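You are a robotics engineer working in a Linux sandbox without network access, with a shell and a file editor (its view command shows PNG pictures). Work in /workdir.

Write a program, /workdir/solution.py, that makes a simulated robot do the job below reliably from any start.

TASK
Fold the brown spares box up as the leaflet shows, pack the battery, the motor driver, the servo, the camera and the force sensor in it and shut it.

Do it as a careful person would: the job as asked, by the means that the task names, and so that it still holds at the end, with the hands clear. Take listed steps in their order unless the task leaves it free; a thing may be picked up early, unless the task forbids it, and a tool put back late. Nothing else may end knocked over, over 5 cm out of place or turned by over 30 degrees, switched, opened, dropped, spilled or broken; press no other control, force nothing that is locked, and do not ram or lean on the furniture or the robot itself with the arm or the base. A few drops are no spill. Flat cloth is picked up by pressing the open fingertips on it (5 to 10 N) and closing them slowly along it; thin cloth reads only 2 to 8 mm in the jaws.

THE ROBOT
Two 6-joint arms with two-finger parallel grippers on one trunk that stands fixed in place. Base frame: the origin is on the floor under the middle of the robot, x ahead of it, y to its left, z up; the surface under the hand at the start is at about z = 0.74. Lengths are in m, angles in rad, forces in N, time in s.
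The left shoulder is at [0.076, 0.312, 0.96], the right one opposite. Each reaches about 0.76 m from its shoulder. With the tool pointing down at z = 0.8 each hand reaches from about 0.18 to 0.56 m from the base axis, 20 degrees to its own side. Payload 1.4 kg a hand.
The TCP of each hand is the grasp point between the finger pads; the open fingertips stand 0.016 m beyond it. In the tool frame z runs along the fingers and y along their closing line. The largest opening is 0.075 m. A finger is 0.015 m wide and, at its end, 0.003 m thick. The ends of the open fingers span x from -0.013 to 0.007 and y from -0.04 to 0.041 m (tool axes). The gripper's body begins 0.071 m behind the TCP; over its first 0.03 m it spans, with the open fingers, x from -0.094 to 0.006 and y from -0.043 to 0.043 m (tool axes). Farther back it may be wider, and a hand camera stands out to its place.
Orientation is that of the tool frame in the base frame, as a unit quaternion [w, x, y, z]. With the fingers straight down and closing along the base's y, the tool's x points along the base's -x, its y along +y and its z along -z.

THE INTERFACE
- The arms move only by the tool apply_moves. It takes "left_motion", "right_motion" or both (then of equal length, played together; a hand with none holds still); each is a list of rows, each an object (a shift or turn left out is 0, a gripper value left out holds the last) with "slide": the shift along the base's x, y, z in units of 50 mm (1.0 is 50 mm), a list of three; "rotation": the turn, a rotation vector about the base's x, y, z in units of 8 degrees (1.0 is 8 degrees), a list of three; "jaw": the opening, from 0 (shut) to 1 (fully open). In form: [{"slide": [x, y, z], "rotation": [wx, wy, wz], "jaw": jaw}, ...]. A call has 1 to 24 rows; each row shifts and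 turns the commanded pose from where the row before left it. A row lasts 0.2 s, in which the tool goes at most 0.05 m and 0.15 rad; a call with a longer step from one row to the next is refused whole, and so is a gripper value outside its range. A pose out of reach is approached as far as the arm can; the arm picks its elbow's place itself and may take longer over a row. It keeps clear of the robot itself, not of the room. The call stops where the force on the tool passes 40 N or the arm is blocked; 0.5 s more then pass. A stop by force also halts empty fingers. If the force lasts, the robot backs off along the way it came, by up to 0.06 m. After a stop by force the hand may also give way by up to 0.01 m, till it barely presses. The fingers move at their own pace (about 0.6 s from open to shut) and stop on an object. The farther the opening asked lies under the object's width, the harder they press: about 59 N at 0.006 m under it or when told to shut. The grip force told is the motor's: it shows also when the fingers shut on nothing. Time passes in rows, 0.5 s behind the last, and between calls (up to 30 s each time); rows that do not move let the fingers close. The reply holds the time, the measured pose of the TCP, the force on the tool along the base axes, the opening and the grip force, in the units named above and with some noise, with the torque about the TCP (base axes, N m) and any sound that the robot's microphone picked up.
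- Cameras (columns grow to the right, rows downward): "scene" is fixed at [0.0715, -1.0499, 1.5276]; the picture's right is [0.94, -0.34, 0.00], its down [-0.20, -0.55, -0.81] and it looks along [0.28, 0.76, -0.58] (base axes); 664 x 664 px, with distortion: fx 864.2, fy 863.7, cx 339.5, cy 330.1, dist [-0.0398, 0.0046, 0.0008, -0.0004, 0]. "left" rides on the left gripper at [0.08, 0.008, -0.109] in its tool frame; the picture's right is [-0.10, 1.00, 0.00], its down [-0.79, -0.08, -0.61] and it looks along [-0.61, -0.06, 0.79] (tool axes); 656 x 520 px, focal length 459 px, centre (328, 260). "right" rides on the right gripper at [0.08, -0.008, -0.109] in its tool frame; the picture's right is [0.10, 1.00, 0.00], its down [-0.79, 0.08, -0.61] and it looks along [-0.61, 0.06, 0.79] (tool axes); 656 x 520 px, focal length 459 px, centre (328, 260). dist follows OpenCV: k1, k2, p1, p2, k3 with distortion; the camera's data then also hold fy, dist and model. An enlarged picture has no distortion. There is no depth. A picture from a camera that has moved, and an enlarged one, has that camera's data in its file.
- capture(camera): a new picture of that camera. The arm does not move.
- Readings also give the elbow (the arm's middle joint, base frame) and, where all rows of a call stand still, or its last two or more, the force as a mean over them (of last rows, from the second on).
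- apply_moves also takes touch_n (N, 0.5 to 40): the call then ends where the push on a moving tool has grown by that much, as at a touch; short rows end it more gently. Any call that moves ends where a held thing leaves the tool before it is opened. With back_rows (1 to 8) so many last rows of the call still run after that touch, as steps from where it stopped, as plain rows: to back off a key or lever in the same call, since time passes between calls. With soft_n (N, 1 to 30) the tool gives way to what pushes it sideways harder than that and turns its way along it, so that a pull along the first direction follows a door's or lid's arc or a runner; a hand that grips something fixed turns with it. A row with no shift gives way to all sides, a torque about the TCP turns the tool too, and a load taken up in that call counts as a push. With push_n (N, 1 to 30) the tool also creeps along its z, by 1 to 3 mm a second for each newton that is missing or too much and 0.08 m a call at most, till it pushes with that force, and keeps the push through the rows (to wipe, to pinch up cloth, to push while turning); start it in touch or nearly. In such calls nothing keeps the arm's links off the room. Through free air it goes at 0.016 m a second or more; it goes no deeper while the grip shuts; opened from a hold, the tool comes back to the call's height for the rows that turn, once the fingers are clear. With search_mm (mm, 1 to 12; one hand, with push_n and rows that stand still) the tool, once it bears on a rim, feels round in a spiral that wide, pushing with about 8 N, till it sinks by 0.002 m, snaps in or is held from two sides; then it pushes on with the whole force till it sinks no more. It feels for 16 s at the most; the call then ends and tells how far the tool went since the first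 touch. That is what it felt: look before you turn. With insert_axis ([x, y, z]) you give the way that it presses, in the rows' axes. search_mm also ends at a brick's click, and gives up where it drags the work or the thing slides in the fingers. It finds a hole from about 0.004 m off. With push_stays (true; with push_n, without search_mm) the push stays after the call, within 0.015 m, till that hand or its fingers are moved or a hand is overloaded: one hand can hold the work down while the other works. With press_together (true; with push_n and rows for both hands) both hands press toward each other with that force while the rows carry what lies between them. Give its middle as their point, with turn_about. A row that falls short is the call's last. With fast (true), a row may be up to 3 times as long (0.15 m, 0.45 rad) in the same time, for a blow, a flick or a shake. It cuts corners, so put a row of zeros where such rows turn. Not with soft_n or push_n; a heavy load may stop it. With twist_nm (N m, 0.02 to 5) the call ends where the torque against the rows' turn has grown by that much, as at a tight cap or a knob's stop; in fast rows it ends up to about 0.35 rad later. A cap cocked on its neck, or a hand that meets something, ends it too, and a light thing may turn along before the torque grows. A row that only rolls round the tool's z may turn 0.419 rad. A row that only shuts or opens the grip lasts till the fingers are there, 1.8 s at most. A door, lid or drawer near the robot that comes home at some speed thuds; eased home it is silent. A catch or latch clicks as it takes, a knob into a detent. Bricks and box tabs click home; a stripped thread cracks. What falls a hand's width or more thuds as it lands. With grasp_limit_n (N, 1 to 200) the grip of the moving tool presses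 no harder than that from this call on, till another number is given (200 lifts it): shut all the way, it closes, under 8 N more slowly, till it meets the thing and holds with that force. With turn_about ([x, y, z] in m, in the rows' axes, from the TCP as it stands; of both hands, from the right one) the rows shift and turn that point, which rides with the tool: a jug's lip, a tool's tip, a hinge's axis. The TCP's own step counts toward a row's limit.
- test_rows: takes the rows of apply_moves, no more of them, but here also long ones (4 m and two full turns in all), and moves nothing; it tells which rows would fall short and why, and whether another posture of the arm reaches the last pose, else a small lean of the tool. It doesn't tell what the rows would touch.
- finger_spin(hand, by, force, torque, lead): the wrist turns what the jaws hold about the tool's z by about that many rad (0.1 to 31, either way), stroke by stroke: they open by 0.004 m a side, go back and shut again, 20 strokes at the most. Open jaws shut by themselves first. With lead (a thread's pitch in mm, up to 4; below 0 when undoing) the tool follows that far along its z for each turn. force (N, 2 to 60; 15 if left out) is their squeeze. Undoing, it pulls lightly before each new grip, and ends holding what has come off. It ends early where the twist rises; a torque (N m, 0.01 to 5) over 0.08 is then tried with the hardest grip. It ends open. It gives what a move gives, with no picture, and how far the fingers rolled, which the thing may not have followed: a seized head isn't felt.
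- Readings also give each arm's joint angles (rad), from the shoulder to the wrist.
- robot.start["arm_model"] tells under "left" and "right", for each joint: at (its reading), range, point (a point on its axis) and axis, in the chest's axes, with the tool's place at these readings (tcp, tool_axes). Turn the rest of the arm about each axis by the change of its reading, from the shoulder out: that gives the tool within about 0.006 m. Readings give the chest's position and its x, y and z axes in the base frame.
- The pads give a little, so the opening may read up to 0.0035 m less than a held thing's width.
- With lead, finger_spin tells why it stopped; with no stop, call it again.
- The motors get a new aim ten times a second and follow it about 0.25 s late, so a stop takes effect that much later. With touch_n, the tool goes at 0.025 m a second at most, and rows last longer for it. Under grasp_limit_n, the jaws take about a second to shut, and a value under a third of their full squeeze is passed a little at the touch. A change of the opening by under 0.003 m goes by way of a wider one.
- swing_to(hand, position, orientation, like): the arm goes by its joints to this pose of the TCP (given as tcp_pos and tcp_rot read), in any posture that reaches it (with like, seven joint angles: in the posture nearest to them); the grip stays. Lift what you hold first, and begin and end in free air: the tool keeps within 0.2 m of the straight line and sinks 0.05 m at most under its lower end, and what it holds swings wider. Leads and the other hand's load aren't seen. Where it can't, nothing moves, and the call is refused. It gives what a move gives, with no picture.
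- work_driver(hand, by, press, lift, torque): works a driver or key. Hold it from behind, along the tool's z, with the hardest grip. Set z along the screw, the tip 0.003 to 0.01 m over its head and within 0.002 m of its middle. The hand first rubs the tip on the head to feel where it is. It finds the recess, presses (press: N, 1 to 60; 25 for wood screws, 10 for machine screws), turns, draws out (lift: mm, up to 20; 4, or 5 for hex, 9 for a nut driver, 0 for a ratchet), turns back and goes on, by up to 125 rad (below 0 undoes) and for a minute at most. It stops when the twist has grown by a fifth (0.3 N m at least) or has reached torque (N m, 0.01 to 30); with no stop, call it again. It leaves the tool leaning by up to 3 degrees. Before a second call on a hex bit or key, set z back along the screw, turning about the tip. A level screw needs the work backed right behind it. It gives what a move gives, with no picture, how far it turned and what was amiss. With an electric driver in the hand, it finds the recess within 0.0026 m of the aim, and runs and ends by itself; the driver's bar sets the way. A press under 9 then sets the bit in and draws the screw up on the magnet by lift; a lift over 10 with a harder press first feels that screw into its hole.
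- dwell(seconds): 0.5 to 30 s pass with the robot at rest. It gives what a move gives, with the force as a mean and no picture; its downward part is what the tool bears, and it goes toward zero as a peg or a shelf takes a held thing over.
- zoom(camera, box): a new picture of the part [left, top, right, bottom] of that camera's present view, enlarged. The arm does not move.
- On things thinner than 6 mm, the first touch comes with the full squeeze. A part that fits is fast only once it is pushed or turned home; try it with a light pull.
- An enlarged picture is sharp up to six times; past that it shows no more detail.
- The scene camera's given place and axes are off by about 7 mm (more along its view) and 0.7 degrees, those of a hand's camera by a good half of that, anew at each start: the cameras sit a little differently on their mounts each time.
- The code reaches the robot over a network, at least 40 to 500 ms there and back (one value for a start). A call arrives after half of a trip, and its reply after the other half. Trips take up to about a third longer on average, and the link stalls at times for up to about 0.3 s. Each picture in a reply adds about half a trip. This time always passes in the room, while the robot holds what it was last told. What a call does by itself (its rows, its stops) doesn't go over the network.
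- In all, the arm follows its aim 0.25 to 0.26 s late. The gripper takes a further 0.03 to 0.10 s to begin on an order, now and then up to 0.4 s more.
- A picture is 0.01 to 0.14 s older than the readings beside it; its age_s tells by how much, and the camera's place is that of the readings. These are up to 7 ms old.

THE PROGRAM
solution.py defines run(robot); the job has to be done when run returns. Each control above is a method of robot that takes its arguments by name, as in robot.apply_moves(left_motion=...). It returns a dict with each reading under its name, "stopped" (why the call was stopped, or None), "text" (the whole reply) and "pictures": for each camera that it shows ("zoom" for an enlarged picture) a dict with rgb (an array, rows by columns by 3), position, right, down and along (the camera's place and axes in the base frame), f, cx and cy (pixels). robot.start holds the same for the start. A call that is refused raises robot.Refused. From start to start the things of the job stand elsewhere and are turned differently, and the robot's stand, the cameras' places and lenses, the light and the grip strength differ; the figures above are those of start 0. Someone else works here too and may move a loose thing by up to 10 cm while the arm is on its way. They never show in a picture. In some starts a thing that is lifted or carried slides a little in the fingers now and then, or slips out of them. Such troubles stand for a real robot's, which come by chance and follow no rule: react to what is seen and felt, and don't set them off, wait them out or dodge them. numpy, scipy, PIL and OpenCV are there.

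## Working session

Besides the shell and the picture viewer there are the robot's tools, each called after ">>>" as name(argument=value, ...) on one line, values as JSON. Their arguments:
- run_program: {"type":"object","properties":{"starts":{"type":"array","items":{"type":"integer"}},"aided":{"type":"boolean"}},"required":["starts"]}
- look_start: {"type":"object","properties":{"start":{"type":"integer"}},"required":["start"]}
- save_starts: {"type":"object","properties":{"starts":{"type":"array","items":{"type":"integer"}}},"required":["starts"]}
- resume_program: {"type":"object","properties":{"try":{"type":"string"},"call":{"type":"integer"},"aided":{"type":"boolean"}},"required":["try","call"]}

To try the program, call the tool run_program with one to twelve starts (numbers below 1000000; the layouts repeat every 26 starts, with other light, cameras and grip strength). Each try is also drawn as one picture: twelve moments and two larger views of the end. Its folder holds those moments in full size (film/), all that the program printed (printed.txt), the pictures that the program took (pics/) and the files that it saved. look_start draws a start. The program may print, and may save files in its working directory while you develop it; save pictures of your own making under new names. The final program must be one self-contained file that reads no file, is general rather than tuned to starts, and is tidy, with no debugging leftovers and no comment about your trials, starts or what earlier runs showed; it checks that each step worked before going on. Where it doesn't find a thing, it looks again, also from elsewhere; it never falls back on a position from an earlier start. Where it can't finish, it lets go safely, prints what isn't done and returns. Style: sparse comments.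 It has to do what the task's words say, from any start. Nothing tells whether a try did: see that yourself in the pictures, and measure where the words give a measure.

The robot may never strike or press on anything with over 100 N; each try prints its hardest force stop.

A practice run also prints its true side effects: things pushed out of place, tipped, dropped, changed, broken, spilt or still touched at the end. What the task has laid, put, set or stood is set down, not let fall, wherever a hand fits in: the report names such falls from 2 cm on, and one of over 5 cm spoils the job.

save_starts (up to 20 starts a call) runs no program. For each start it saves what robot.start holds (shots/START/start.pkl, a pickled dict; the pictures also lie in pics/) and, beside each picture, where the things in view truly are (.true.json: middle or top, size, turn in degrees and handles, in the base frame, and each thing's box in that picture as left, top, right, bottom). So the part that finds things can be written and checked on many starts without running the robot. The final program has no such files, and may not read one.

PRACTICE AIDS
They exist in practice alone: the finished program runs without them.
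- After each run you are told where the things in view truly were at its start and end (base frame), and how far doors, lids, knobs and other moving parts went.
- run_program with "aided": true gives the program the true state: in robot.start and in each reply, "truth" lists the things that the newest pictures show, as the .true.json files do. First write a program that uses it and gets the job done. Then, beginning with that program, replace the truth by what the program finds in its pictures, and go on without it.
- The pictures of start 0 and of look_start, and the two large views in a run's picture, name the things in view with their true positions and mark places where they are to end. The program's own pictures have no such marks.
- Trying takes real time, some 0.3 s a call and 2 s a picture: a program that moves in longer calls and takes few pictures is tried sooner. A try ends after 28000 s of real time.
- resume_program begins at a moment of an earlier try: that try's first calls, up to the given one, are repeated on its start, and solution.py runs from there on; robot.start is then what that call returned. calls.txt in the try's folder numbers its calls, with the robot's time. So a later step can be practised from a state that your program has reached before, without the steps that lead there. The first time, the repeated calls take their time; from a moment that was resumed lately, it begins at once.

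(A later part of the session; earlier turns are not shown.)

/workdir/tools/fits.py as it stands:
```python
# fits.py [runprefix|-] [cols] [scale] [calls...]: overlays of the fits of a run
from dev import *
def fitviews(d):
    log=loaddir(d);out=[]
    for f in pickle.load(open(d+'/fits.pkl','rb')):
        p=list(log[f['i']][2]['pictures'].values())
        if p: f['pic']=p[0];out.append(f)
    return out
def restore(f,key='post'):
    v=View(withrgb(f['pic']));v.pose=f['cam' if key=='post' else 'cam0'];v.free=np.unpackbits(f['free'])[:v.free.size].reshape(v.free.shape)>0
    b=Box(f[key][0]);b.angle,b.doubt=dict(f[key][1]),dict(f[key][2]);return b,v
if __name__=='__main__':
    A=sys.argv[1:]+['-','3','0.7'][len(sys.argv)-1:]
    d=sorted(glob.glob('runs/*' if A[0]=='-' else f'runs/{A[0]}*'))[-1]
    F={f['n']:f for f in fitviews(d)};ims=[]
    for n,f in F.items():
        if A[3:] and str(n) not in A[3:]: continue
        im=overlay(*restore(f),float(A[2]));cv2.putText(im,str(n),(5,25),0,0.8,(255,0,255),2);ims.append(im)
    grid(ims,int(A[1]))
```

```bash
cd /workdir && ./lg 070_start7 1000 | awk '/^hold/{f=1} f' | cut -c1-170 | head -150
```

```text
hold 12 447 0.046 3.5999999999999996 75
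#108 t222 l 35,30,43 d -0,-1,2 F -5,4,1 w74.9 | box 394,61,4
  #109 fit 134/138 box 396,68,6.6 cam 0,-0,-1,4,1,-0 rbe=-1~1(0) lbe=-8~8(-0)
#110 t225 l 35,30,3 d -2,1,-2 F 3,-3,19 w74.9 | box 394,61,4
#111 t230 r -123,-117,23 d 0,0,0 F 1,0,2 w0.0 | box 394,61,4
#112 t233 r -89,-57,32 d -19,-39,-4 F -6,-11,6 w39.5 | box 394,68,4 ls=95 lfe=23
#113 t237 r -87,-55,33 d -20,-35,-5 F -5,-8,5 w33.9 | box 394,69,3 lfe=21
#114 t239 r -88,-97,82 d -0,1,-2 F -1,-0,-2 w45.1 | box 394,69,3 ls=77 lfe=8
#115 t242 r -110,-151,110 d 0,-1,-0 F -2,-2,-0 w75.3 | box 394,69,3
  #116 fit 183/202 box 399,78,4.8 cam -0,0,-1,-5,-4,0 lfe=7~1(8) lbe=-8~8(-0)
hold 12 442 0.037 3.5999999999999996 None
#117 t249 r -118,-120,25 d -1,-0,-1 F -2,-1,1 w0.0 | box 394,69,3
#118 t252 r -89,-57,32 d -20,-48,-2 F -5,-14,4 w39.5 | box 394,73,2 ls=94 lfe=28
#119 t256 r -87,-55,33 d -22,-45,-3 F -7,-11,5 w33.9 | box 394,74,2
#120 t258 r -88,-96,82 d -1,1,-1 F 1,3,-1 w45.2 | box 394,74,2 ls=77 lfe=12 wt=1
#121 t262 r -108,-152,110 d -1,-1,-1 F 0,0,2 w75.0 | box 394,74,2
  #122 fit 199/206 box 397,84,3.5 cam 0,-0,-2,-2,-4,-0 lfe=12~1(12) lbe=-8~8(-0)
hold 12 438 0.051 7.199999999999999 None
#123 t269 r -115,-122,26 d -0,-1,-2 F -0,1,2 w0.0 | box 394,74,2
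#124 t272 r -89,-57,32 d -0,-2,-0 F -2,-3,2 w40.1 | box 394,74,2 lfe=140
#125 t277 r -87,-55,33 d 0,-2,-0 F -0,1,-0 w33.8 | box 394,74,2 ls=73
#126 t280 r -87,-95,82 d -2,-0,-3 F -0,0,-1 w44.8 | box 394,74,2 ls=70 lfe=80
#127 t282 r -96,-172,97 d -1,1,-2 F 2,2,-1 w74.8 | box 394,74,2
  #128 fit 247/379 box 398,82,3.4 cam -0,0,-3,-5,-5,0 rs=72~1(75) rfe=-1~1 rbe=0~10(0) ls=68~1(70) lfe=77~1(80) lbe=-11~2(-0)
hold 2 446 0.060 11.6 75
#129 t289 l 31,18,43 d 1,2,-1 F 5,-3,-2 w74.9 | box 393,73,2
#130 t293 r -125,-446,200 d 1,-1,-1 F 3,0,-1 w74.8 | box 393,73,2
#131 t298 l -35,30,43 d -0,1,-1 F 2,-3,-1 w74.9 | box 393,73,2
  #132 fit 109/134 box 397,77,3.0 cam -0,-0,-2,4,-0,-0 lbe=-0~1(-0)
#133 t302 l -35,30,3 d -4,1,-2 F -2,1,21 w74.4 | box 393,73,2
#135 t309 r 124,-117,22 d 1,-1,3 F -1,-1,2 w0.1 | box 393,73,2
#136 t312 r 91,-57,38 d -1,-3,0 F -5,-3,1 w39.8 | box 393,73,2 rfe=129 rs=72
#137 t315 r 89,-55,37 d 1,-2,0 F -1,-2,1 w33.7 | box 393,73,2 rfe=134
#138 t318 r 90,-97,88 d 1,-2,-3 F 4,2,0 w44.9 | box 393,73,2 rfe=75 rs=70
#140 t326 r 35,-153,111 d -1,-1,2 F -3,-1,0 w74.8 | box 393,73,2
  #141 fit 241/316 box 399,81,3.3 cam 0,0,0,-5,-2,-0 rfe=74~1(75)
#142 t331 r 108,-151,114 d 0,-1,-1 F 3,2,1 w74.8 | box 394,73,2
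  #143 fit 169/187 box 398,82,3.2 cam -0,-0,-1,3,-3,0 rfe=74~1(75)
hold 12 249 0.037 4.0 75
#144 t335 l -36,26,43 d -1,-1,-1 F 1,-0,-2 w74.8 | box 393,73,2
#145 t340 l -82,293,200 d 1,-0,-1 F 0,-1,-2 w74.8 | box 393,73,2
#146 t343 r -35,-30,43 d 0,0,2 F -1,-1,1 w74.8 | box 393,73,2
  #147 fit 126/168 box 396,85,3.8 cam -0,0,-2,-3,-4,0 rs=70~10(70) rfe=74~10(75) rbe=0~10 ls=68~1(70) lfe=80~1(80) lbe=7~2(-0)
#148 t347 r -35,-30,3 d -1,-3,-2 F 2,4,20 w74.6 | box 393,73,2
#149 t352 l 125,117,21 d -0,0,2 F 3,-0,1 w0.0 | box 393,73,2
#150 t355 l 92,57,35 d -0,3,1 F -4,2,0 w39.7 | box 393,73,2 rbe=130 rs=73
#151 t357 l 102,55,29 d -6,1,1 F -7,3,0 w5.9 | box 393,73,2 rbe=172 rs=77
#152 t360 l 92,97,85 d -1,-2,-2 F 3,-0,-2 w44.9 | box 393,73,2 rbe=89 rs=72
#153 t362 r -35,-30,43 d 0,0,-2 F 1,1,-1 w74.8 | box 393,73,2
#154 t367 l -78,291,200 d -2,-2,-1 F 4,0,2 w44.9 | box 393,73,2
#155 t370 r 83,1,96 d -2,-0,-3 F -1,-1,-0 w74.8 | box 393,73,2
  #156 fit 188/238 box 397,81,2.8 cam 0,0,-1,-9,0,0 rbe=91~1(89)
hold 12 252 0.058 0.0 75
#158 t380 r 35,-30,43 d 1,-1,1 F -4,-1,0 w74.8 | box 393,73,2
  #159 fit 161/181 box 398,82,3.0 cam -0,-0,-1,2,-2,-0
#160 t382 r 35,-30,3 d -3,-1,-3 F 1,-2,16 w74.5 | box 393,73,2
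#161 t383 r 35,-30,3 d -4,-1,-4 F -5,-5,23 w74.4 | box 393,73,2
#162 t388 l -126,117,19 d -2,-0,-1 F 0,0,2 w0.1 | box 393,73,2
#163 t391 l -93,57,32 d 2,5,3 F 1,-1,3 w39.9 | box 394,73,2 lbe=147 ls=91
#164 t394 l -103,55,28 d 1,-0,2 F -2,3,6 w7.8 | box 394,73,2 lbe=172 ls=69
#165 t396 l -92,97,83 d 1,0,-1 F -0,-0,-2 w44.7 | box 394,73,2 lbe=91 ls=70
#166 t399 l -105,142,112 d 1,-1,0 F -3,1,-1 w74.9 | box 394,73,2
  #167 fit 226/280 box 397,82,3.8 cam -0,-0,-1,1,-5,-0 lbe=89~1(91)
#168 t402 r 35,-31,43 d -1,-1,-1 F 7,5,-1 w75.0 | box 394,73,2
solo inner wall left -14 2.84 38
#169 t408 r -126,-445,200 d 1,-1,-3 F 4,-1,-0 w75.0 | box 394,73,2
#170 t411 l -14,-155,30 d -1,-1,-1 F -1,2,-0 w74.9 | box 394,73,2
  #171 fit 78/87 box 395,77,3.6 cam 0,-0,-2,6,4,0
#172 t414 l -14,-155,2 d -3,0,-3 F 0,4,18 w74.9 | box 394,73,2
#173 t415 l -14,-155,2 d -4,1,-4 F -0,5,25 w74.8 | box 394,73,2
#174 t416 l -14,-155,2 d -3,2,-5 F 0,-0,23 w64.3 | box 394,71,2
#175 t418 l -14,-147,17 d -8,-2,-2 F 1,-1,20 w50.1 | box 394,72,2 iw=15 wt=34
#176 t422 l -14,-155,37 d -0,-1,2 F 2,-4,0 w74.8 | box 391,90,1 iw=6 wt=10 fw=-1
#176 t422 | box 391,90,1
  #177 fit 87/97 box 392,94,3.1 cam 0,0,-2,2,2,-0 wt=0~0(10) iw=16~1(6)
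hold 2 181 0.046 0.84 75
#178 t426 l -30,55,43 d -1,-1,1 F 3,-1,-1 w74.8 | box 391,90,1
  #179 fit 237/306 box 392,97,3.1 cam -0,-0,0,10,0,-0
#180 t429 l -30,55,3 d -4,1,-1 F -4,2,27 w74.8 | box 391,90,1 fw=0
#181 t434 r -14,-161,54 d 2,-2,1 F -1,0,2 w75.0 | box 391,90,1
  #182 fit 186/210 box 393,97,3.0 cam -0,0,0,-4,2,0 wt=0~0(10) iw=15~1(6)
#183 t437 r -14,-191,1 d -1,-2,1 F 0,-1,3 w0.0 | box 391,90,1
#184 t438 r -14,-177,1 d -1,-1,-0 F -2,-1,2 w0.0 | box 391,90,1
#185 t440 r -14,-164,23 d -1,-6,-5 F 2,-5,-1 w0.0 | box 391,90,1 iw=14 wt=22
#186 t441 r -14,-146,42 d -1,-6,-6 F 2,-5,-2 w0.0 | box 391,90,1 iw=19 wt=31 fw=10
#187 t442 r -14,-138,47 d -1,-7,-4 F -2,-5,1 w0.0 | box 391,90,1 iw=22 wt=38 fw=14
#188 t443 r -14,-127,48 d -1,-10,-1 F -4,-7,2 w19.8 | box 391,90,1 wt=61 fw=20
#189 t444 r -14,-124,44 d -1,-8,0 F -4,-6,2 w39.4 | box 391,90,1 iw=20 wt=88 fw=22
#190 t446 r -14,-116,60 d -2,-10,-6 F 4,-1,-1 w42.4 | box 391,90,1 iw=17 wt=90
#191 t447 r -14,-94,63 d -3,-8,-6 F 4,-0,1 w42.4 | box 391,90,1 iw=15 wt=84 fw=8
#192 t448 r -14,-71,53 d -3,-8,0 F -2,-6,2 w42.4 | box 391,90,1 lfe=88 iw=18 wt=109 fw=18 rfe=88
#193 t449 r -14,-68,41 d -2,-9,-5 F -5,-5,2 w42.4 | box 392,90,1 lfe=86 wt=116 fw=10 rfe=86
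#194 t450 r -14,-72,26 d -1,-6,-2 F 0,-1,5 w34.6 | box 392,90,1 lfe=92 wt=136 fw=3 rfe=92
#195 t452 r -14,-76,21 d -2,-4,-0 F -5,-4,3 w21.7 | box 392,90,1 lfe=97 wt=141 fw=6 rfe=98
#196 t453 r -14,-84,17 d -1,1,2 F 2,1,3 w0.0 | box 392,90,1 wt=146 fw=4 rfe=98
#197 t455 r -14,-87,15 d -0,5,-6 F -6,-3,4 w0.0 | box 392,90,1 lfe=109 iw=20 wt=155 rfe=110
#198 t456 r -14,-89,17 d 0,4,-8 F 6,6,4 w0.0 LIM-8 | box 392,90,1 lfe=106 iw=16 rfe=107
#199 t458 r -14,-85,24 d 3,2,-1 F -0,-1,-0 w14.9 | box 392,89,1 lfe=100 wt=150 rfe=100
#200 t460 r -14,-85,24 d -6,-8,4 F 0,-0,4 w5.8 | box 392,89,1 lfe=87 iw=10 wt=138 fw=-0 rfe=87
#201 t462 r -14,-90,18 d -9,-3,-0 F 5,7,11 w4.3 LIM-15 | box 392,89,1 lfe=91 wt=145 rfe=91
#202 t464 r -14,-84,23 d -1,-1,-1 F -2,-2,1 w18.6 | box 392,89,1 lfe=97 iw=15 wt=148 fw=3 rfe=97
#203 t466 r -14,-84,23 d -3,-1,1 F -3,-2,2 w0.0 | box 392,89,1 lfe=96 wt=143 fw=4 rfe=96
#204 t468 r -14,-92,19 d -2,1,-15 F 1,-0,1 w0.0 LIM-15 | box 392,89,1 lfe=80 iw=9 wt=91 rfe=75
#205 t472 r -14,-72,96 d -1,-2,-4 F 1,1,-2 w75.0 | box 392,89,1 iw=6 wt=73
#206 t474 l -31,55,43 d 0,-0,-2 F 3,-1,-2 w74.8 | box 391,89,1
#207 t477 l -79,278,200 d 1,-2,-1 F 0,0,-2 w74.8 | box 391,89,1 rs=70
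  #208 fit 185/262 box 395,97,2.7 cam 0,0,-1,-7,1,0 fw=4~1(4) wt=44~6(73) iw=132~5(6) rs=68~1(70) rfe=75~1(75) rbe=87~1(89) ls=69~1(70) lfe=81~1(80) lbe=88~10(90)
#209 t482 r -112,-34,131 d 1,-1,-1 F 2,2,-2 w75.0 | box 391,89,1
  #210 fit 283/353 box 393,98,3.0 cam 0,0,-2,-11,6,0 fw=7~2(4) wt=46~6(73) iw=32~6(6) ls=69~1(70)
hold 1 186 0.020 3.34 75
#211 t490 r -117,-463,200 d -2,-1,0 F -0,1,0 w75.0 | box 391,89,1
#212 t493 l 0,55,43 d -1,1,-1 F -4,1,0 w74.8 | box 391,89,1
  #213 fit 94/119 box 391,94,2.9 cam -0,0,-2,2,-4,-0 wt=46~10 iw=40~10
#214 t497 l 0,55,3 d 2,1,-2 F 3,0,20 w74.8 | box 391,89,1 rs=69
#215 t502 r -14,-110,99 d -2,-3,4 F 0,0,2 w75.0 | box 391,89,1
  #216 fit 238/277 box 393,97,2.8 cam 0,0,-0,-3,-0,-0 wt=65~3(73) iw=117~3(6)
#217 t506 r -14,-109,21 d -0,1,5 F 2,-0,2 w0.1 | box 391,89,1 wt=62 fw=-0
#218 t508 r -14,-82,1 d -1,-2,4 F -4,-6,7 w0.1 | box 391,89,1 iw=5 wt=56
#219 t508 r -14,-82,1 d -1,-2,4 F -4,-7,8 w0.1 | box 391,89,1
#220 t510 r -14,-109,17 d 0,4,1 F -0,0,-2 w0.1 | box 391,89,1 wt=64 fw=4
#221 t511 r -14,-117,15 d 2,6,2 F -4,-2,2 w20.0 | box 391,89,1 wt=62
#222 t512 r -14,-129,10 d 3,13,3 F -2,-0,2 w40.2 | box 391,89,1 wt=58 fw=-0
#223 t514 r -14,-116,23 d -1,2,-2 F 3,2,-0 w41.6 | box 391,89,1 wt=57 fw=2
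#224 t515 r -14,-104,21 d -2,-1,-2 F -2,-1,2 w41.7 | box 391,89,1 wt=58 fw=0
#225 t517 r -14,-76,21 d -0,-1,-2 F -5,-4,1 w21.6 | box 391,89,1 iw=6 wt=73 fw=4
#226 t518 r -14,-84,17 d 1,-0,2 F 2,4,1 w0.0 | box 391,89,1
#227 t520 r -14,-87,15 d -1,1,-7 F -4,-3,1 w0.0 | box 391,89,1
#228 t521 r -14,-89,17 d 0,4,-8 F -2,-4,2 w0.0 | box 391,89,1
#229 t523 r -14,-85,24 d -1,-1,-0 F 2,1,-1 w15.0 | box 391,89,1
#230 t525 r -14,-85,24 d -1,-2,1 F 3,3,-1 w0.0 | box 391,89,1
#231 t527 r -14,-90,18 d -1,4,-5 F -3,-3,1 w0.0 | box 391,89,1
#232 t529 r -14,-84,23 d -1,-2,2 F 3,2,-1 w18.0 | box 390,89,1
#233 t530 r -14,-84,23 d -1,-3,2 F 3,2,-2 w0.0 | box 390,89,1
#234 t533 r -14,-92,19 d -0,4,-2 F -4,-4,1 w0.0 | box 390,89,1
#235 t537 r -14,-72,96 d -2,-3,4 F -0,0,-3 w74.8 | box 390,89,1
#236 t539 l -3,52,43 d 0,0,-2 F -2,1,-1 w74.8 | box 390,89,1
#237 t542 l -80,277,200 d 2,-1,-1 F 4,1,1 w74.8 | box 390,89,1
  #238 fit 156/242 box 392,95,2.4 cam 0,0,-2,-4,6,0 fw=94~1(4) wt=33~7(73) iw=42~7(6) rs=67~1(68) rfe=76~1(75) rbe=87~1(89) ls=59~5(70) lfe=82~1(80) lbe=96~10(90)
#239 t547 r -112,-35,131 d 0,1,1 F -2,-2,-2 w74.8 | box 390,89,1
  #240 fit 332/378 box 392,98,3.1 cam 0,0,-2,-11,4,0 fw=9~2(4) wt=47~6(73) iw=29~6(6)
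hold 1 188 0.020 3.34 75
#241 t552 r -117,-463,200 d -2,1,3 F 4,-1,1 w74.8 | box 390,89,1
#242 t555 l 0,55,43 d -0,2,2 F -4,1,2 w74.8 | box 390,89,1
  #243 fit 106/128 box 390,93,3.0 cam -0,0,-2,3,-3,-0 fw=9~2(4) wt=47~10 iw=30~10
#244 t559 l 0,55,3 d 1,2,-2 F 4,1,19 w74.8 | box 390,89,1
#245 t563 r -14,-117,100 d -0,-0,4 F -0,-0,2 w74.8 | box 390,89,1
  #246 fit 218/255 box 393,95,2.8 cam -0,0,-2,-2,-2,0 wt=77~2(73) iw=108~2(6) rfe=72~1
#247 t568 r -14,-108,20 d 1,2,5 F -1,-1,3 w0.0 | box 390,89,1 wt=62 fw=-0 rs=68
#248 t570 r -14,-81,1 d -2,2,4 F -2,-2,2 w0.0 | box 390,89,1 wt=59
#249 t570 r -14,-81,1 d -1,2,4 F -2,-1,1 w0.0 | box 390,89,1 fw=1
```

```bash
cd /workdir && ./lg 070_start4 1000 | awk '/^hold/{f=1} f' | cut -c1-150 | grep -v ',200 d\|,43 d' | head -85; ./py tools/fits.py 070_start7 3 0.8 177 179 182 208 210 240
```

```text
hold 12 447 0.044 0.0 75
  #104 fit 154/161 box 379,30,6.1 cam 0,-0,-2,5,-4,0 rbe=-2~1(-1) lbe=-8~8
#105 t257 l 35,30,3 d -2,1,-2 F 1,2,16 w74.9 | box 378,39,7
#106 t258 l 35,30,3 d -3,2,-3 F 2,1,22 w74.9 | box 378,39,7
#107 t264 r -123,-117,22 d -2,0,0 F -1,-0,2 w0.0 | box 378,39,7
#108 t267 r -90,-57,32 d -19,-41,4 F -4,-13,1 w39.5 | box 378,39,6 lfe=17 ls=98
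#109 t270 r -88,-55,33 d -20,-21,-2 F -6,-6,2 w33.5 | box 378,40,6 lfe=12 ls=99
#110 t272 r -89,-97,82 d -1,2,-1 F 2,2,-1 w44.8 | box 380,38,8 lfe=4 ls=74 iw=1
#111 t275 r -90,-161,111 d 1,0,0 F -2,-1,0 w74.6 | box 380,38,8
  #112 fit 227/270 box 381,28,6.8 cam -0,-0,-2,-1,-8,0 lfe=4~1(4) lbe=7~1(0)
hold 12 433 0.041 0.0 None
#113 t284 r -121,-119,23 d -2,1,0 F 0,-0,2 w0.0 | box 380,38,8
#114 t287 r -90,-57,32 d -19,-38,3 F -5,-12,3 w39.6 | box 380,38,7 lfe=18 ls=97
#115 t291 r -88,-55,33 d -18,-28,0 F -6,-8,1 w33.5 | box 380,39,7 lfe=12 ls=100
#116 t294 r -89,-97,82 d -1,2,-1 F 0,2,-2 w44.9 | box 380,38,7 lfe=5 ls=74
#117 t297 r -91,-161,111 d 1,0,0 F 1,1,-0 w74.8 | box 380,38,7
  #118 fit 229/275 box 381,29,6.9 cam 0,-0,-3,0,-10,-0 lfe=5~1(5) lbe=7~1(0)
hold 12 434 0.039 0.0 None
#119 t305 r -120,-119,24 d -1,0,1 F -0,-1,1 w0.1 | box 380,38,8
#120 t308 r -90,-57,32 d -18,-40,5 F -5,-12,3 w40.0 | box 380,39,7 lfe=24 ls=95
#121 t313 r -88,-55,33 d -18,-39,4 F -6,-12,4 w33.5 | box 380,40,7 lfe=21
#122 t316 r -89,-96,82 d -1,2,-2 F 2,2,-2 w44.7 | box 380,40,7 lfe=7 ls=74
#123 t319 r -90,-161,111 d 1,0,-0 F -1,-1,0 w74.6 | box 380,40,7
  #124 fit 233/276 box 380,30,6.6 cam -0,0,-3,1,-10,0 lfe=7~1(7) lbe=7~1(0)
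hold 12 429 0.040 0.0 None
#125 t326 r -119,-120,24 d -1,-1,-0 F -1,-2,2 w0.1 | box 380,40,7
#126 t330 r -89,-57,32 d -0,-7,2 F -2,-3,2 w39.5 | box 380,40,7 lfe=143 ls=82
#128 t336 r -88,-55,33 d 1,-2,1 F -1,-3,1 w34.1 | box 380,40,7 ls=73
#129 t339 r -88,-96,82 d 0,0,-2 F 1,1,-2 w44.9 | box 380,40,7 lfe=82 ls=70
#130 t342 r -90,-161,110 d 1,0,0 F 1,2,0 w74.7 | box 380,39,7
  #131 fit 237/291 box 379,30,6.7 cam -0,0,-3,0,-8,0 lfe=83~1(82) lbe=7~1(0)
hold 5 439 0.069 11.2 75
  #136 fit 93/142 box 376,29,5.6 cam -0,-0,-2,7,1,-0 rs=70~10(73) rfe=-2~10(-1) rbe=-2~10(-1) ls=34~2(70) lfe=82~10(82) lbe=6~2(0)
#137 t364 l -35,30,3 d -1,2,-2 F -2,1,17 w74.7 | box 379,40,7
#138 t366 l -35,30,3 d -1,2,-2 F -3,3,24 w74.6 | box 379,40,7
#140 t373 r 125,-117,20 d -0,1,1 F 0,-1,2 w0.1 | box 379,40,7
#141 t376 r 93,-57,35 d -1,-3,-1 F -6,-2,2 w40.0 | box 380,40,7 rfe=125 rs=70
#142 t380 r 91,-55,35 d -1,-2,-4 F 5,1,-2 w33.8 | box 380,40,7 rfe=132 rs=76
#143 t382 r 92,-98,85 d -0,-1,-3 F -1,0,-3 w44.5 | box 380,40,7 rfe=74 rs=74
#145 t390 r 55,-161,112 d -2,-0,-2 F 1,1,-1 w74.6 | box 380,40,7
  #146 fit 290/366 box 378,31,6.1 cam 0,0,-1,-1,4,-0 rfe=73~1(74) lbe=7~1(0)
hold 12 297 0.039 3.5999999999999996 75
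  #150 fit 148/184 box 376,30,5.9 cam -0,0,-1,-10,-0,-0 lbe=7~1(0)
#151 t407 r -35,-30,3 d -1,-1,-2 F 4,3,20 w74.6 | box 379,40,7
#152 t413 l 125,116,21 d -0,1,3 F -1,0,2 w0.1 | box 379,40,7
#153 t416 l 91,57,32 d 0,3,1 F -4,3,1 w39.7 | box 379,39,7 rbe=136 rs=72
#154 t419 l 102,55,29 d -1,1,0 F 4,-0,0 w6.6 | box 379,39,7 rbe=172 rs=71
#155 t421 l 91,98,82 d 0,-1,-1 F -2,-1,-1 w44.7 | box 379,39,7 rbe=90
#158 t431 r 22,18,96 d 1,1,1 F -4,-4,-1 w74.6 | box 379,39,7
  #159 fit 276/311 box 381,30,5.8 cam 0,0,-1,-7,-1,0 rbe=88~1(89) lbe=6~1(0)
hold 12 299 0.042 0.0 75
  #161 fit 133/163 box 378,31,5.8 cam 0,0,-2,-3,1,-0
#162 t441 r -35,-115,3 d -1,-1,-2 F 1,0,16 w74.6 | box 379,39,7 iw=0
#163 t442 r -35,-115,3 d -2,-3,-3 F 2,1,23 w74.6 | box 379,39,7
#164 t447 l -120,120,23 d -1,0,1 F 0,0,2 w0.1 | box 379,39,7
#165 t450 l -90,57,32 d 1,4,3 F 1,1,1 w40.0 | box 379,39,7 ls=78 lbe=138
#166 t454 l -101,55,29 d 1,1,1 F -0,2,1 w7.8 | box 379,39,7 ls=71 lbe=172
#167 t456 l -89,96,83 d 1,0,-1 F 1,-4,-2 w45.0 | box 379,39,7 lbe=90
#168 t459 l -99,144,111 d 1,1,-0 F -0,-1,-2 w74.7 | box 379,39,7
  #169 fit 249/290 box 377,32,6.0 cam -0,-0,-1,7,-6,-0 lbe=90~1(90)
solo inner wall right -14 0.84 38
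#172 t468 r -14,-155,30 d 0,-1,2 F -2,0,1 w74.6 | box 379,39,7
  #173 fit 95/106 box 377,31,5.8 cam 0,0,-1,-5,-0,0
#174 t471 r -14,-155,2 d -1,-2,-1 F 5,2,20 w74.3 | box 379,39,7
#175 t472 r -14,-155,2 d -2,-1,-1 F 4,-2,22 w64.8 | box 379,37,7
#176 t475 r -14,-146,17 d 0,0,-2 F 0,1,17 w38.6 | box 379,37,7 wt=11
#177 t478 r -14,-155,37 d -2,-1,-1 F 3,1,-2 w75.2 | box 378,37,7 rfe=72
#177 t478 | box 378,37,7
  #178 fit 90/103 box 376,28,5.6 cam 0,0,-1,-2,3,-0 wt=0~0(11) iw=12~1(-0)
solo inner wall right -14 0.84 38
#179 t482 r -14,-155,30 d -1,-1,-0 F 4,1,-2 w75.2 | box 378,37,7
  #180 fit 95/103 box 376,29,5.6 cam 0,-0,-2,-1,2,-0 wt=0~0(11) iw=12~1(-0)
#181 t485 r -14,-155,2 d -1,-3,-2 F 1,2,17 w74.9 | box 378,37,7
#182 t486 r -14,-155,2 d -2,-3,-3 F 2,3,21 w74.6 | box 378,37,7
#183 t488 r -14,-155,2 d -3,-1,-3 F 5,-1,21 w63.2 | box 379,33,7
#184 t490 r -14,-147,16 d -0,-6,0 F 6,4,18 w47.5 | box 378,37,7 wt=41 iw=14
#185 t494 r -14,-155,37 d -1,-0,-1 F 3,0,-3 w75.2 | box 376,44,7 fw=-1 wt=14 iw=5 rfe=63
#185 t494 | box 376,44,7
  #186 fit 88/101 box 374,36,5.6 cam 0,0,-3,1,-1,-0 wt=0~0(14) iw=19~1(5) rfe=74~1(63)
hold 3 182 0.037 3.34 75
  #188 fit 262/326 box 372,34,5.6 cam -0,-0,-1,15,-2,-0 wt=0~0(14) iw=18~1(5) rfe=73~1(63)
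#189 t504 l -30,55,3 d -3,2,-1 F -1,6,28 w74.8 | box 376,44,7 fw=0
#190 t506 r -14,-160,56 d 1,-0,1 F -1,0,1 w75.2 | box 376,44,7
  #191 fit 185/217 box 372,35,5.7 cam -0,0,-2,-4,-1,0 wt=0~0(14) iw=19~1(5) rfe=73~1(63)
#192 t510 r -14,-190,3 d -1,-2,1 F -4,0,2 w0.0 | box 376,43,7
```

View /workdir/v/a.png

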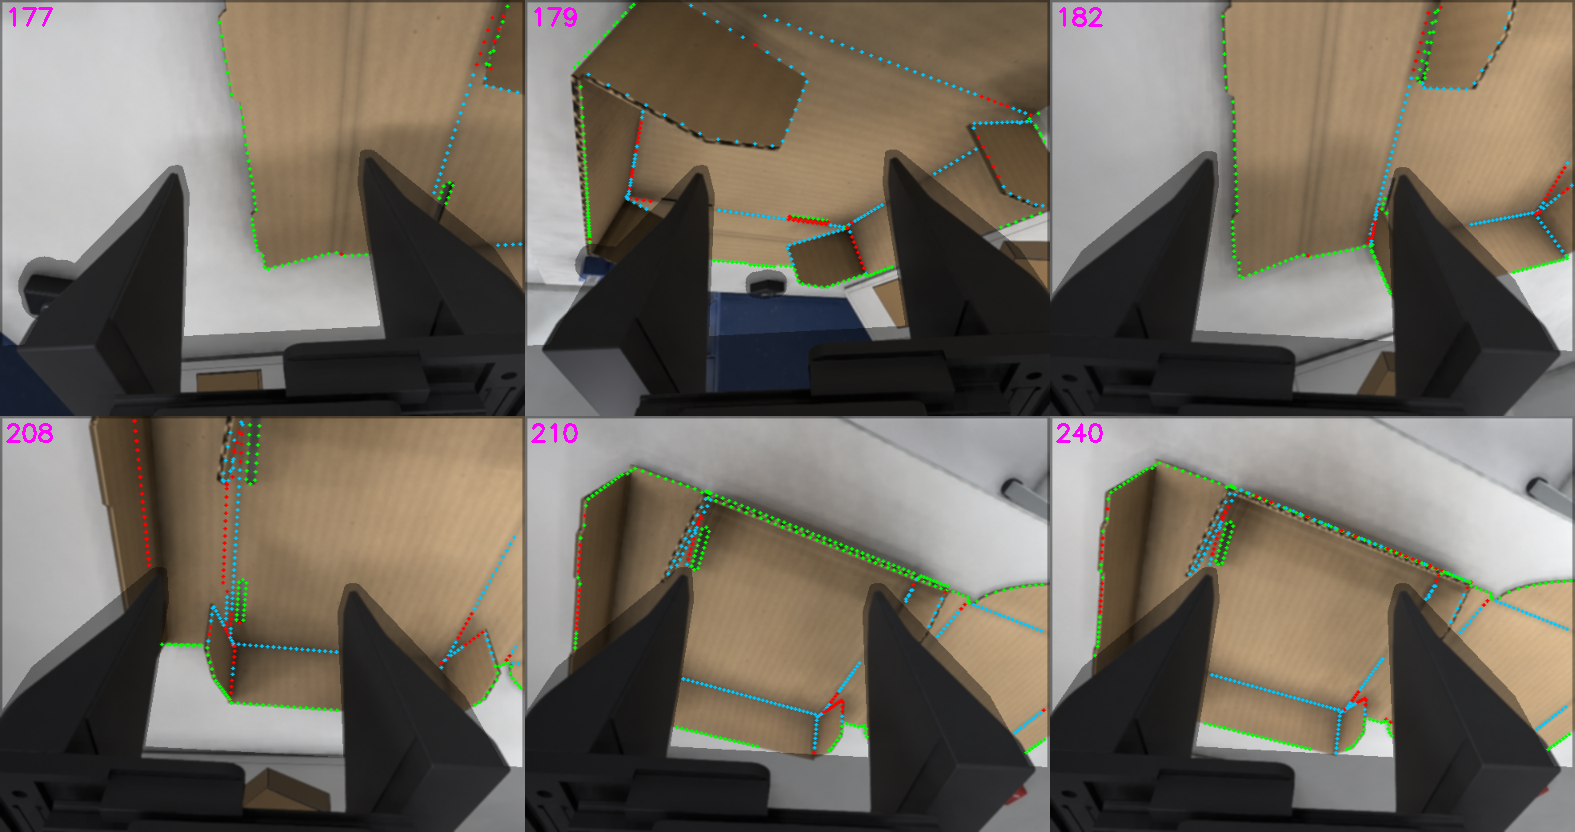

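```bash
cd /workdir && sed -n '/def roll_front/,/def raise_back/p' exp/src_060/*fold*.py | head -70; for r in 05 06; do grep -l click runs/${r}*/log.txt; done
```

```text
    def roll_front(self):
        """Sweeps the front wall up and the inner wall over the ears with the back of one finger."""
        box, arm = self.box, self.nearer(-1)

        def spot(angles, radius, off=0):
            a = np.cumsum(angles)
            return (48, 6.9, radius) @ cosd(a) + off * sind(a[2]), (48, 6.9, radius) @ sind(a) - off * cosd(a[2])

        stances = self.stances("front wall", [arm], (0, -10, 10))
        places = ((100, 0, -42), (-20, 70, -30, 25), (-20, 45, 0), (-5, 15, 12))
        ways = [(stance.cost, 42, [stance.at(*place) for place in places]) for stance in stances]
        stance = stances[self.hold_for(arm, ways, [(abs(x) / 5 + y / 4, x, y) for x in (-30, 0, 30) for y in (42, 55)])]
        x, z = spot([box.angle[name] for name in FRONT], 46)
        self.confirm(self.travel(arm.jaw(75), stance.renew().at(x - 25, z + 40, -20)))
        stance.renew()
        now = [box.angle[name] for name in FRONT]
        for name, angle in zip(FRONT, (45, 40, 40)):
            box.expect(name, angle, 10)
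        x, z = spot(now, 46)
        start = (x + 5, max(z - 14, -0.5)) if sum(now) < 67 else spot(now, 34, 12)
        arm.jaw(0).to(stance.at(start[0] + 8, max(z, start[1]) + 15, -42)).land(stance.at(*start, -42)).go()
        for angles in [now] * int(sum(now) < 40) + [(0, 25, 20), (8, 38, 24)]:
            x, z = spot(np.maximum(angles, now), 46)
            if now[0] < 20:
                arm.to(stance.at(x - 9, max(z - 14, 0), -42), speed=0.05).go()
        for *angles, lean, opening in ((18, 48, 25, -28, 0), (28, 68, 26, -15, 20), (40, 78, 26, -8, 40), (55, 80, 26, -4, 50),
                                       (70, 82, 26, 0, 50), (80, 84, 30, 0, 48)):
            push = -3 * stance.hinge[:3, :3] @ (cosd(angles[0]), 0, sind(angles[0]))
            arm.jaw(opening).to(stance.at(*spot(angles, 30, 3), lean, opening / 2), speed=0.06, push=push).go()
        self.tuck_front(stance)

    def tuck_front(self, stance):
        """Works the inner wall down over the ears, easing off to let them slip forward, until the tabs click home."""
        box, arm, clicks, outward = self.box, stance.arm, self.rig.clicks, stance.hinge[:3, 0]
        last = np.inf
        for _ in range(14):
            z = (inv(stance.hinge) @ arm.pose)[2, 3] * 1000
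            dip = np.degrees(np.arcsin(np.clip((51 - z) / 36, -1, 1)))
            if dip > 35:
                break
            if z > last - 1:
                arm.jaw(42).to(stance.at(3, 42, -28, -21), speed=0.08, push=-2 * outward).go()
                last = np.inf
            else:
                opening, last = 9 + 34 * cosd(dip + 14), z
                arm.jaw(opening).to(stance.at(3, min(z - 11, 40), 0, -opening / 2), speed=0.04, push=(0, 0, -5)).go()
        else:
            raise Stopped("the inner wall sticks on the ears")
        arm.jaw(22).to(stance.at(0, 20, 3, -11), speed=0.03, push=(0, 0, -3)).go()
        arm.jaw(0).to(stance.at(-8.5, 15, 6, 6), speed=0.03).wait(3).go(grasp_limit_n=15)
        for lean, force in ((10, 20), (10, 200), (16, 200)):
            if self.rig.clicks == clicks:
                arm.to(stance.at(-8, 12, lean, (5 + 20 * sind(lean)) / cosd(lean)), push=(0, 0, -8)).go(grasp_limit_n=force)
        if self.rig.clicks > clicks:
            for name in (*FRONT, "left front ear", "right front ear", "left side", "right side"):
                box.expect(name, 90, 2)
        arm.to(stance.at(-3.5, 16, 0)).jaw(30, 3).jaw(75).to(stance.at(-20, 24, 0)).wait(2)
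        self.look(arm.to(self.within_reach(arm, stance.at(-15, 95, 0))).go(grasp_limit_n=200))

    def insist(self, complaint, done, step, tries=5, settled=True):
        """Repeats a step, with the blank at its working place, until it has worked."""
        for attempt in range(tries):
            try:
                if done():
                    return
                if settled:
                    self.settle()
                step(attempt)
            except Stopped:
                self.back_off()
runs/060_start7/log.txt
```

```bash
cd /workdir && for r in 05[3-9] 06[0-1]; do for d in runs/${r}_*; do echo $d $(grep -c 'wt=' $d/log.txt); done; done; grep -l 'lick' runs/*/log.txt | tr '\n' ' '; ./lg 060_start7 1000 | grep -B32 -A6 -m1 click | cut -c1-150
```

```text
runs/053_start7 15
runs/054_start7 13
runs/055_start7 7
runs/056_start7 4
runs/057_start7 20
runs/058_start7 4
runs/059_start7 20
runs/060_start7 22
runs/061_start7 47
runs/060_start7/log.txt #198 t399 | box 376,22,0 rbe=76 lbe=75 rs=83 ls=81 lfe=75 rfe=64
  #199 fit 218/245 box 379,27,1.5 cam -0,-0,-1,4,0,0 iw=16~4
hold 3 96 0.038 3.34 False
#200 t403 l -30,55,43 d -3,0,1 F 4,-2,-2 w75.2 | box 376,22,0
  #201 fit 282/320 box 380,29,1.5 cam 0,-0,-0,9,3,0 iw=17~2
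#202 t406 l -30,55,3 d -3,0,-2 F -4,4,26 w74.5 | box 377,21,0
#203 t408 r -14,-161,54 d -2,1,2 F -3,-1,2 w74.6 | box 377,21,0 iw=8 wt=8
  #204 fit 171/211 box 379,27,1.4 cam -0,0,1,-4,-4,0 wt=0~0(8) iw=16~1(8)
#205 t412 r -14,-191,1 d -0,1,2 F -1,0,1 w0.1 | box 377,20,0
#206 t414 r -14,-177,1 d -1,-4,1 F 1,-6,3 w0.1 | box 377,20,0
#207 t415 r -14,-164,23 d 0,-7,-4 F 4,-6,-0 w0.1 | box 377,20,0 iw=19 wt=19
#208 t416 r -14,-146,42 d -0,-6,-5 F 3,-5,-2 w0.1 | box 377,20,0 fw=13 iw=24 wt=26
#209 t418 r -14,-137,53 d 1,-4,-3 F 5,-5,-0 w0.1 | box 377,20,0 fw=23 wt=29
#210 t419 r -14,-124,55 d 1,-3,1 F 2,-5,3 w19.8 | box 377,20,0 rfe=68 fw=37 iw=26 wt=54
#211 t420 r -14,-117,56 d 1,0,3 F -4,-5,4 w39.2 | box 377,20,0 ls=78 lfe=78 rfe=75 fw=53 iw=24 wt=66
#212 t421 r -14,-107,57 d 1,3,3 F -2,-4,6 w50.4 | box 377,20,0 lfe=92 rfe=99 fw=71 iw=22 wt=67
#213 t422 r -14,-92,54 d 1,4,3 F -3,-4,6 w50.4 | box 377,20,0 ls=82 lfe=113 rfe=121 fw=88 iw=21 wt=66
#214 t424 r -14,-82,46 d 1,1,7 F 2,-6,14 w48.2 | box 377,20,0 ls=85 lfe=118 rfe=126 fw=92
#215 t425 r -14,-68,41 d 1,-9,11 F 5,-8,24 w41.5 | box 377,20,0 ls=86 lfe=116 rfe=123 wt=68
#216 t426 r -14,-69,41 d 1,-9,11 F 4,-9,23 w41.5 | box 377,20,0
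#217 t428 r -14,-71,53 d -1,3,2 F 5,-0,-0 w42.3 | box 377,20,0 lfe=93 rfe=92 fw=91 iw=17 wt=58
#218 t429 r -14,-68,41 d -0,-1,1 F -5,-3,4 w42.0 | box 378,20,0 ls=89 iw=23 wt=85
#219 t430 r -14,-70,31 d -0,2,-0 F -3,-3,6 w37.8 | box 378,20,0 ls=90 lfe=92 rfe=91 iw=26 wt=98
#220 t431 r -14,-76,21 d -2,-2,6 F -1,-3,11 w20.4 | box 378,20,0 lfe=90 iw=58
#221 t433 r -14,-84,17 d -2,6,6 F -2,-2,6 w22.0 | box 378,20,0 iw=60 wt=97
#222 t434 r -14,-87,15 d -2,10,6 F -0,-3,18 w22.9 | box 378,20,0
#223 t436 r -14,-87,15 d -2,4,6 F 4,-5,17 w10.7 | box 378,20,0 iw=110 wt=70
   !! 224 ['heard: click, click']
#224 t438 r -14,-89,17 d -2,5,4 F -4,-9,16 w13.6 | box 378,20,0 iw=101 wt=80
#225 t443 r -14,-71,96 d -1,1,-2 F 0,0,-2 w75.2 | box 378,20,0 rfe=90 fw=90 wt=78
#225 t443 | box 378,20,0
  #226 fit 196/288 box 389,34,1.2 cam -0,-0,3,2,-8,-0 fw=81~1(90) wt=110~7(78) iw=91~7(101) rs=88~1 rfe=83~1(90) rbe=78~1(76) ls=89~9(90) lfe=77~2(90)
#227 t446 l -34,57,43 d 0,-2,-0 F 2,-1,-2 w75.0 | box 376,21,-1
```

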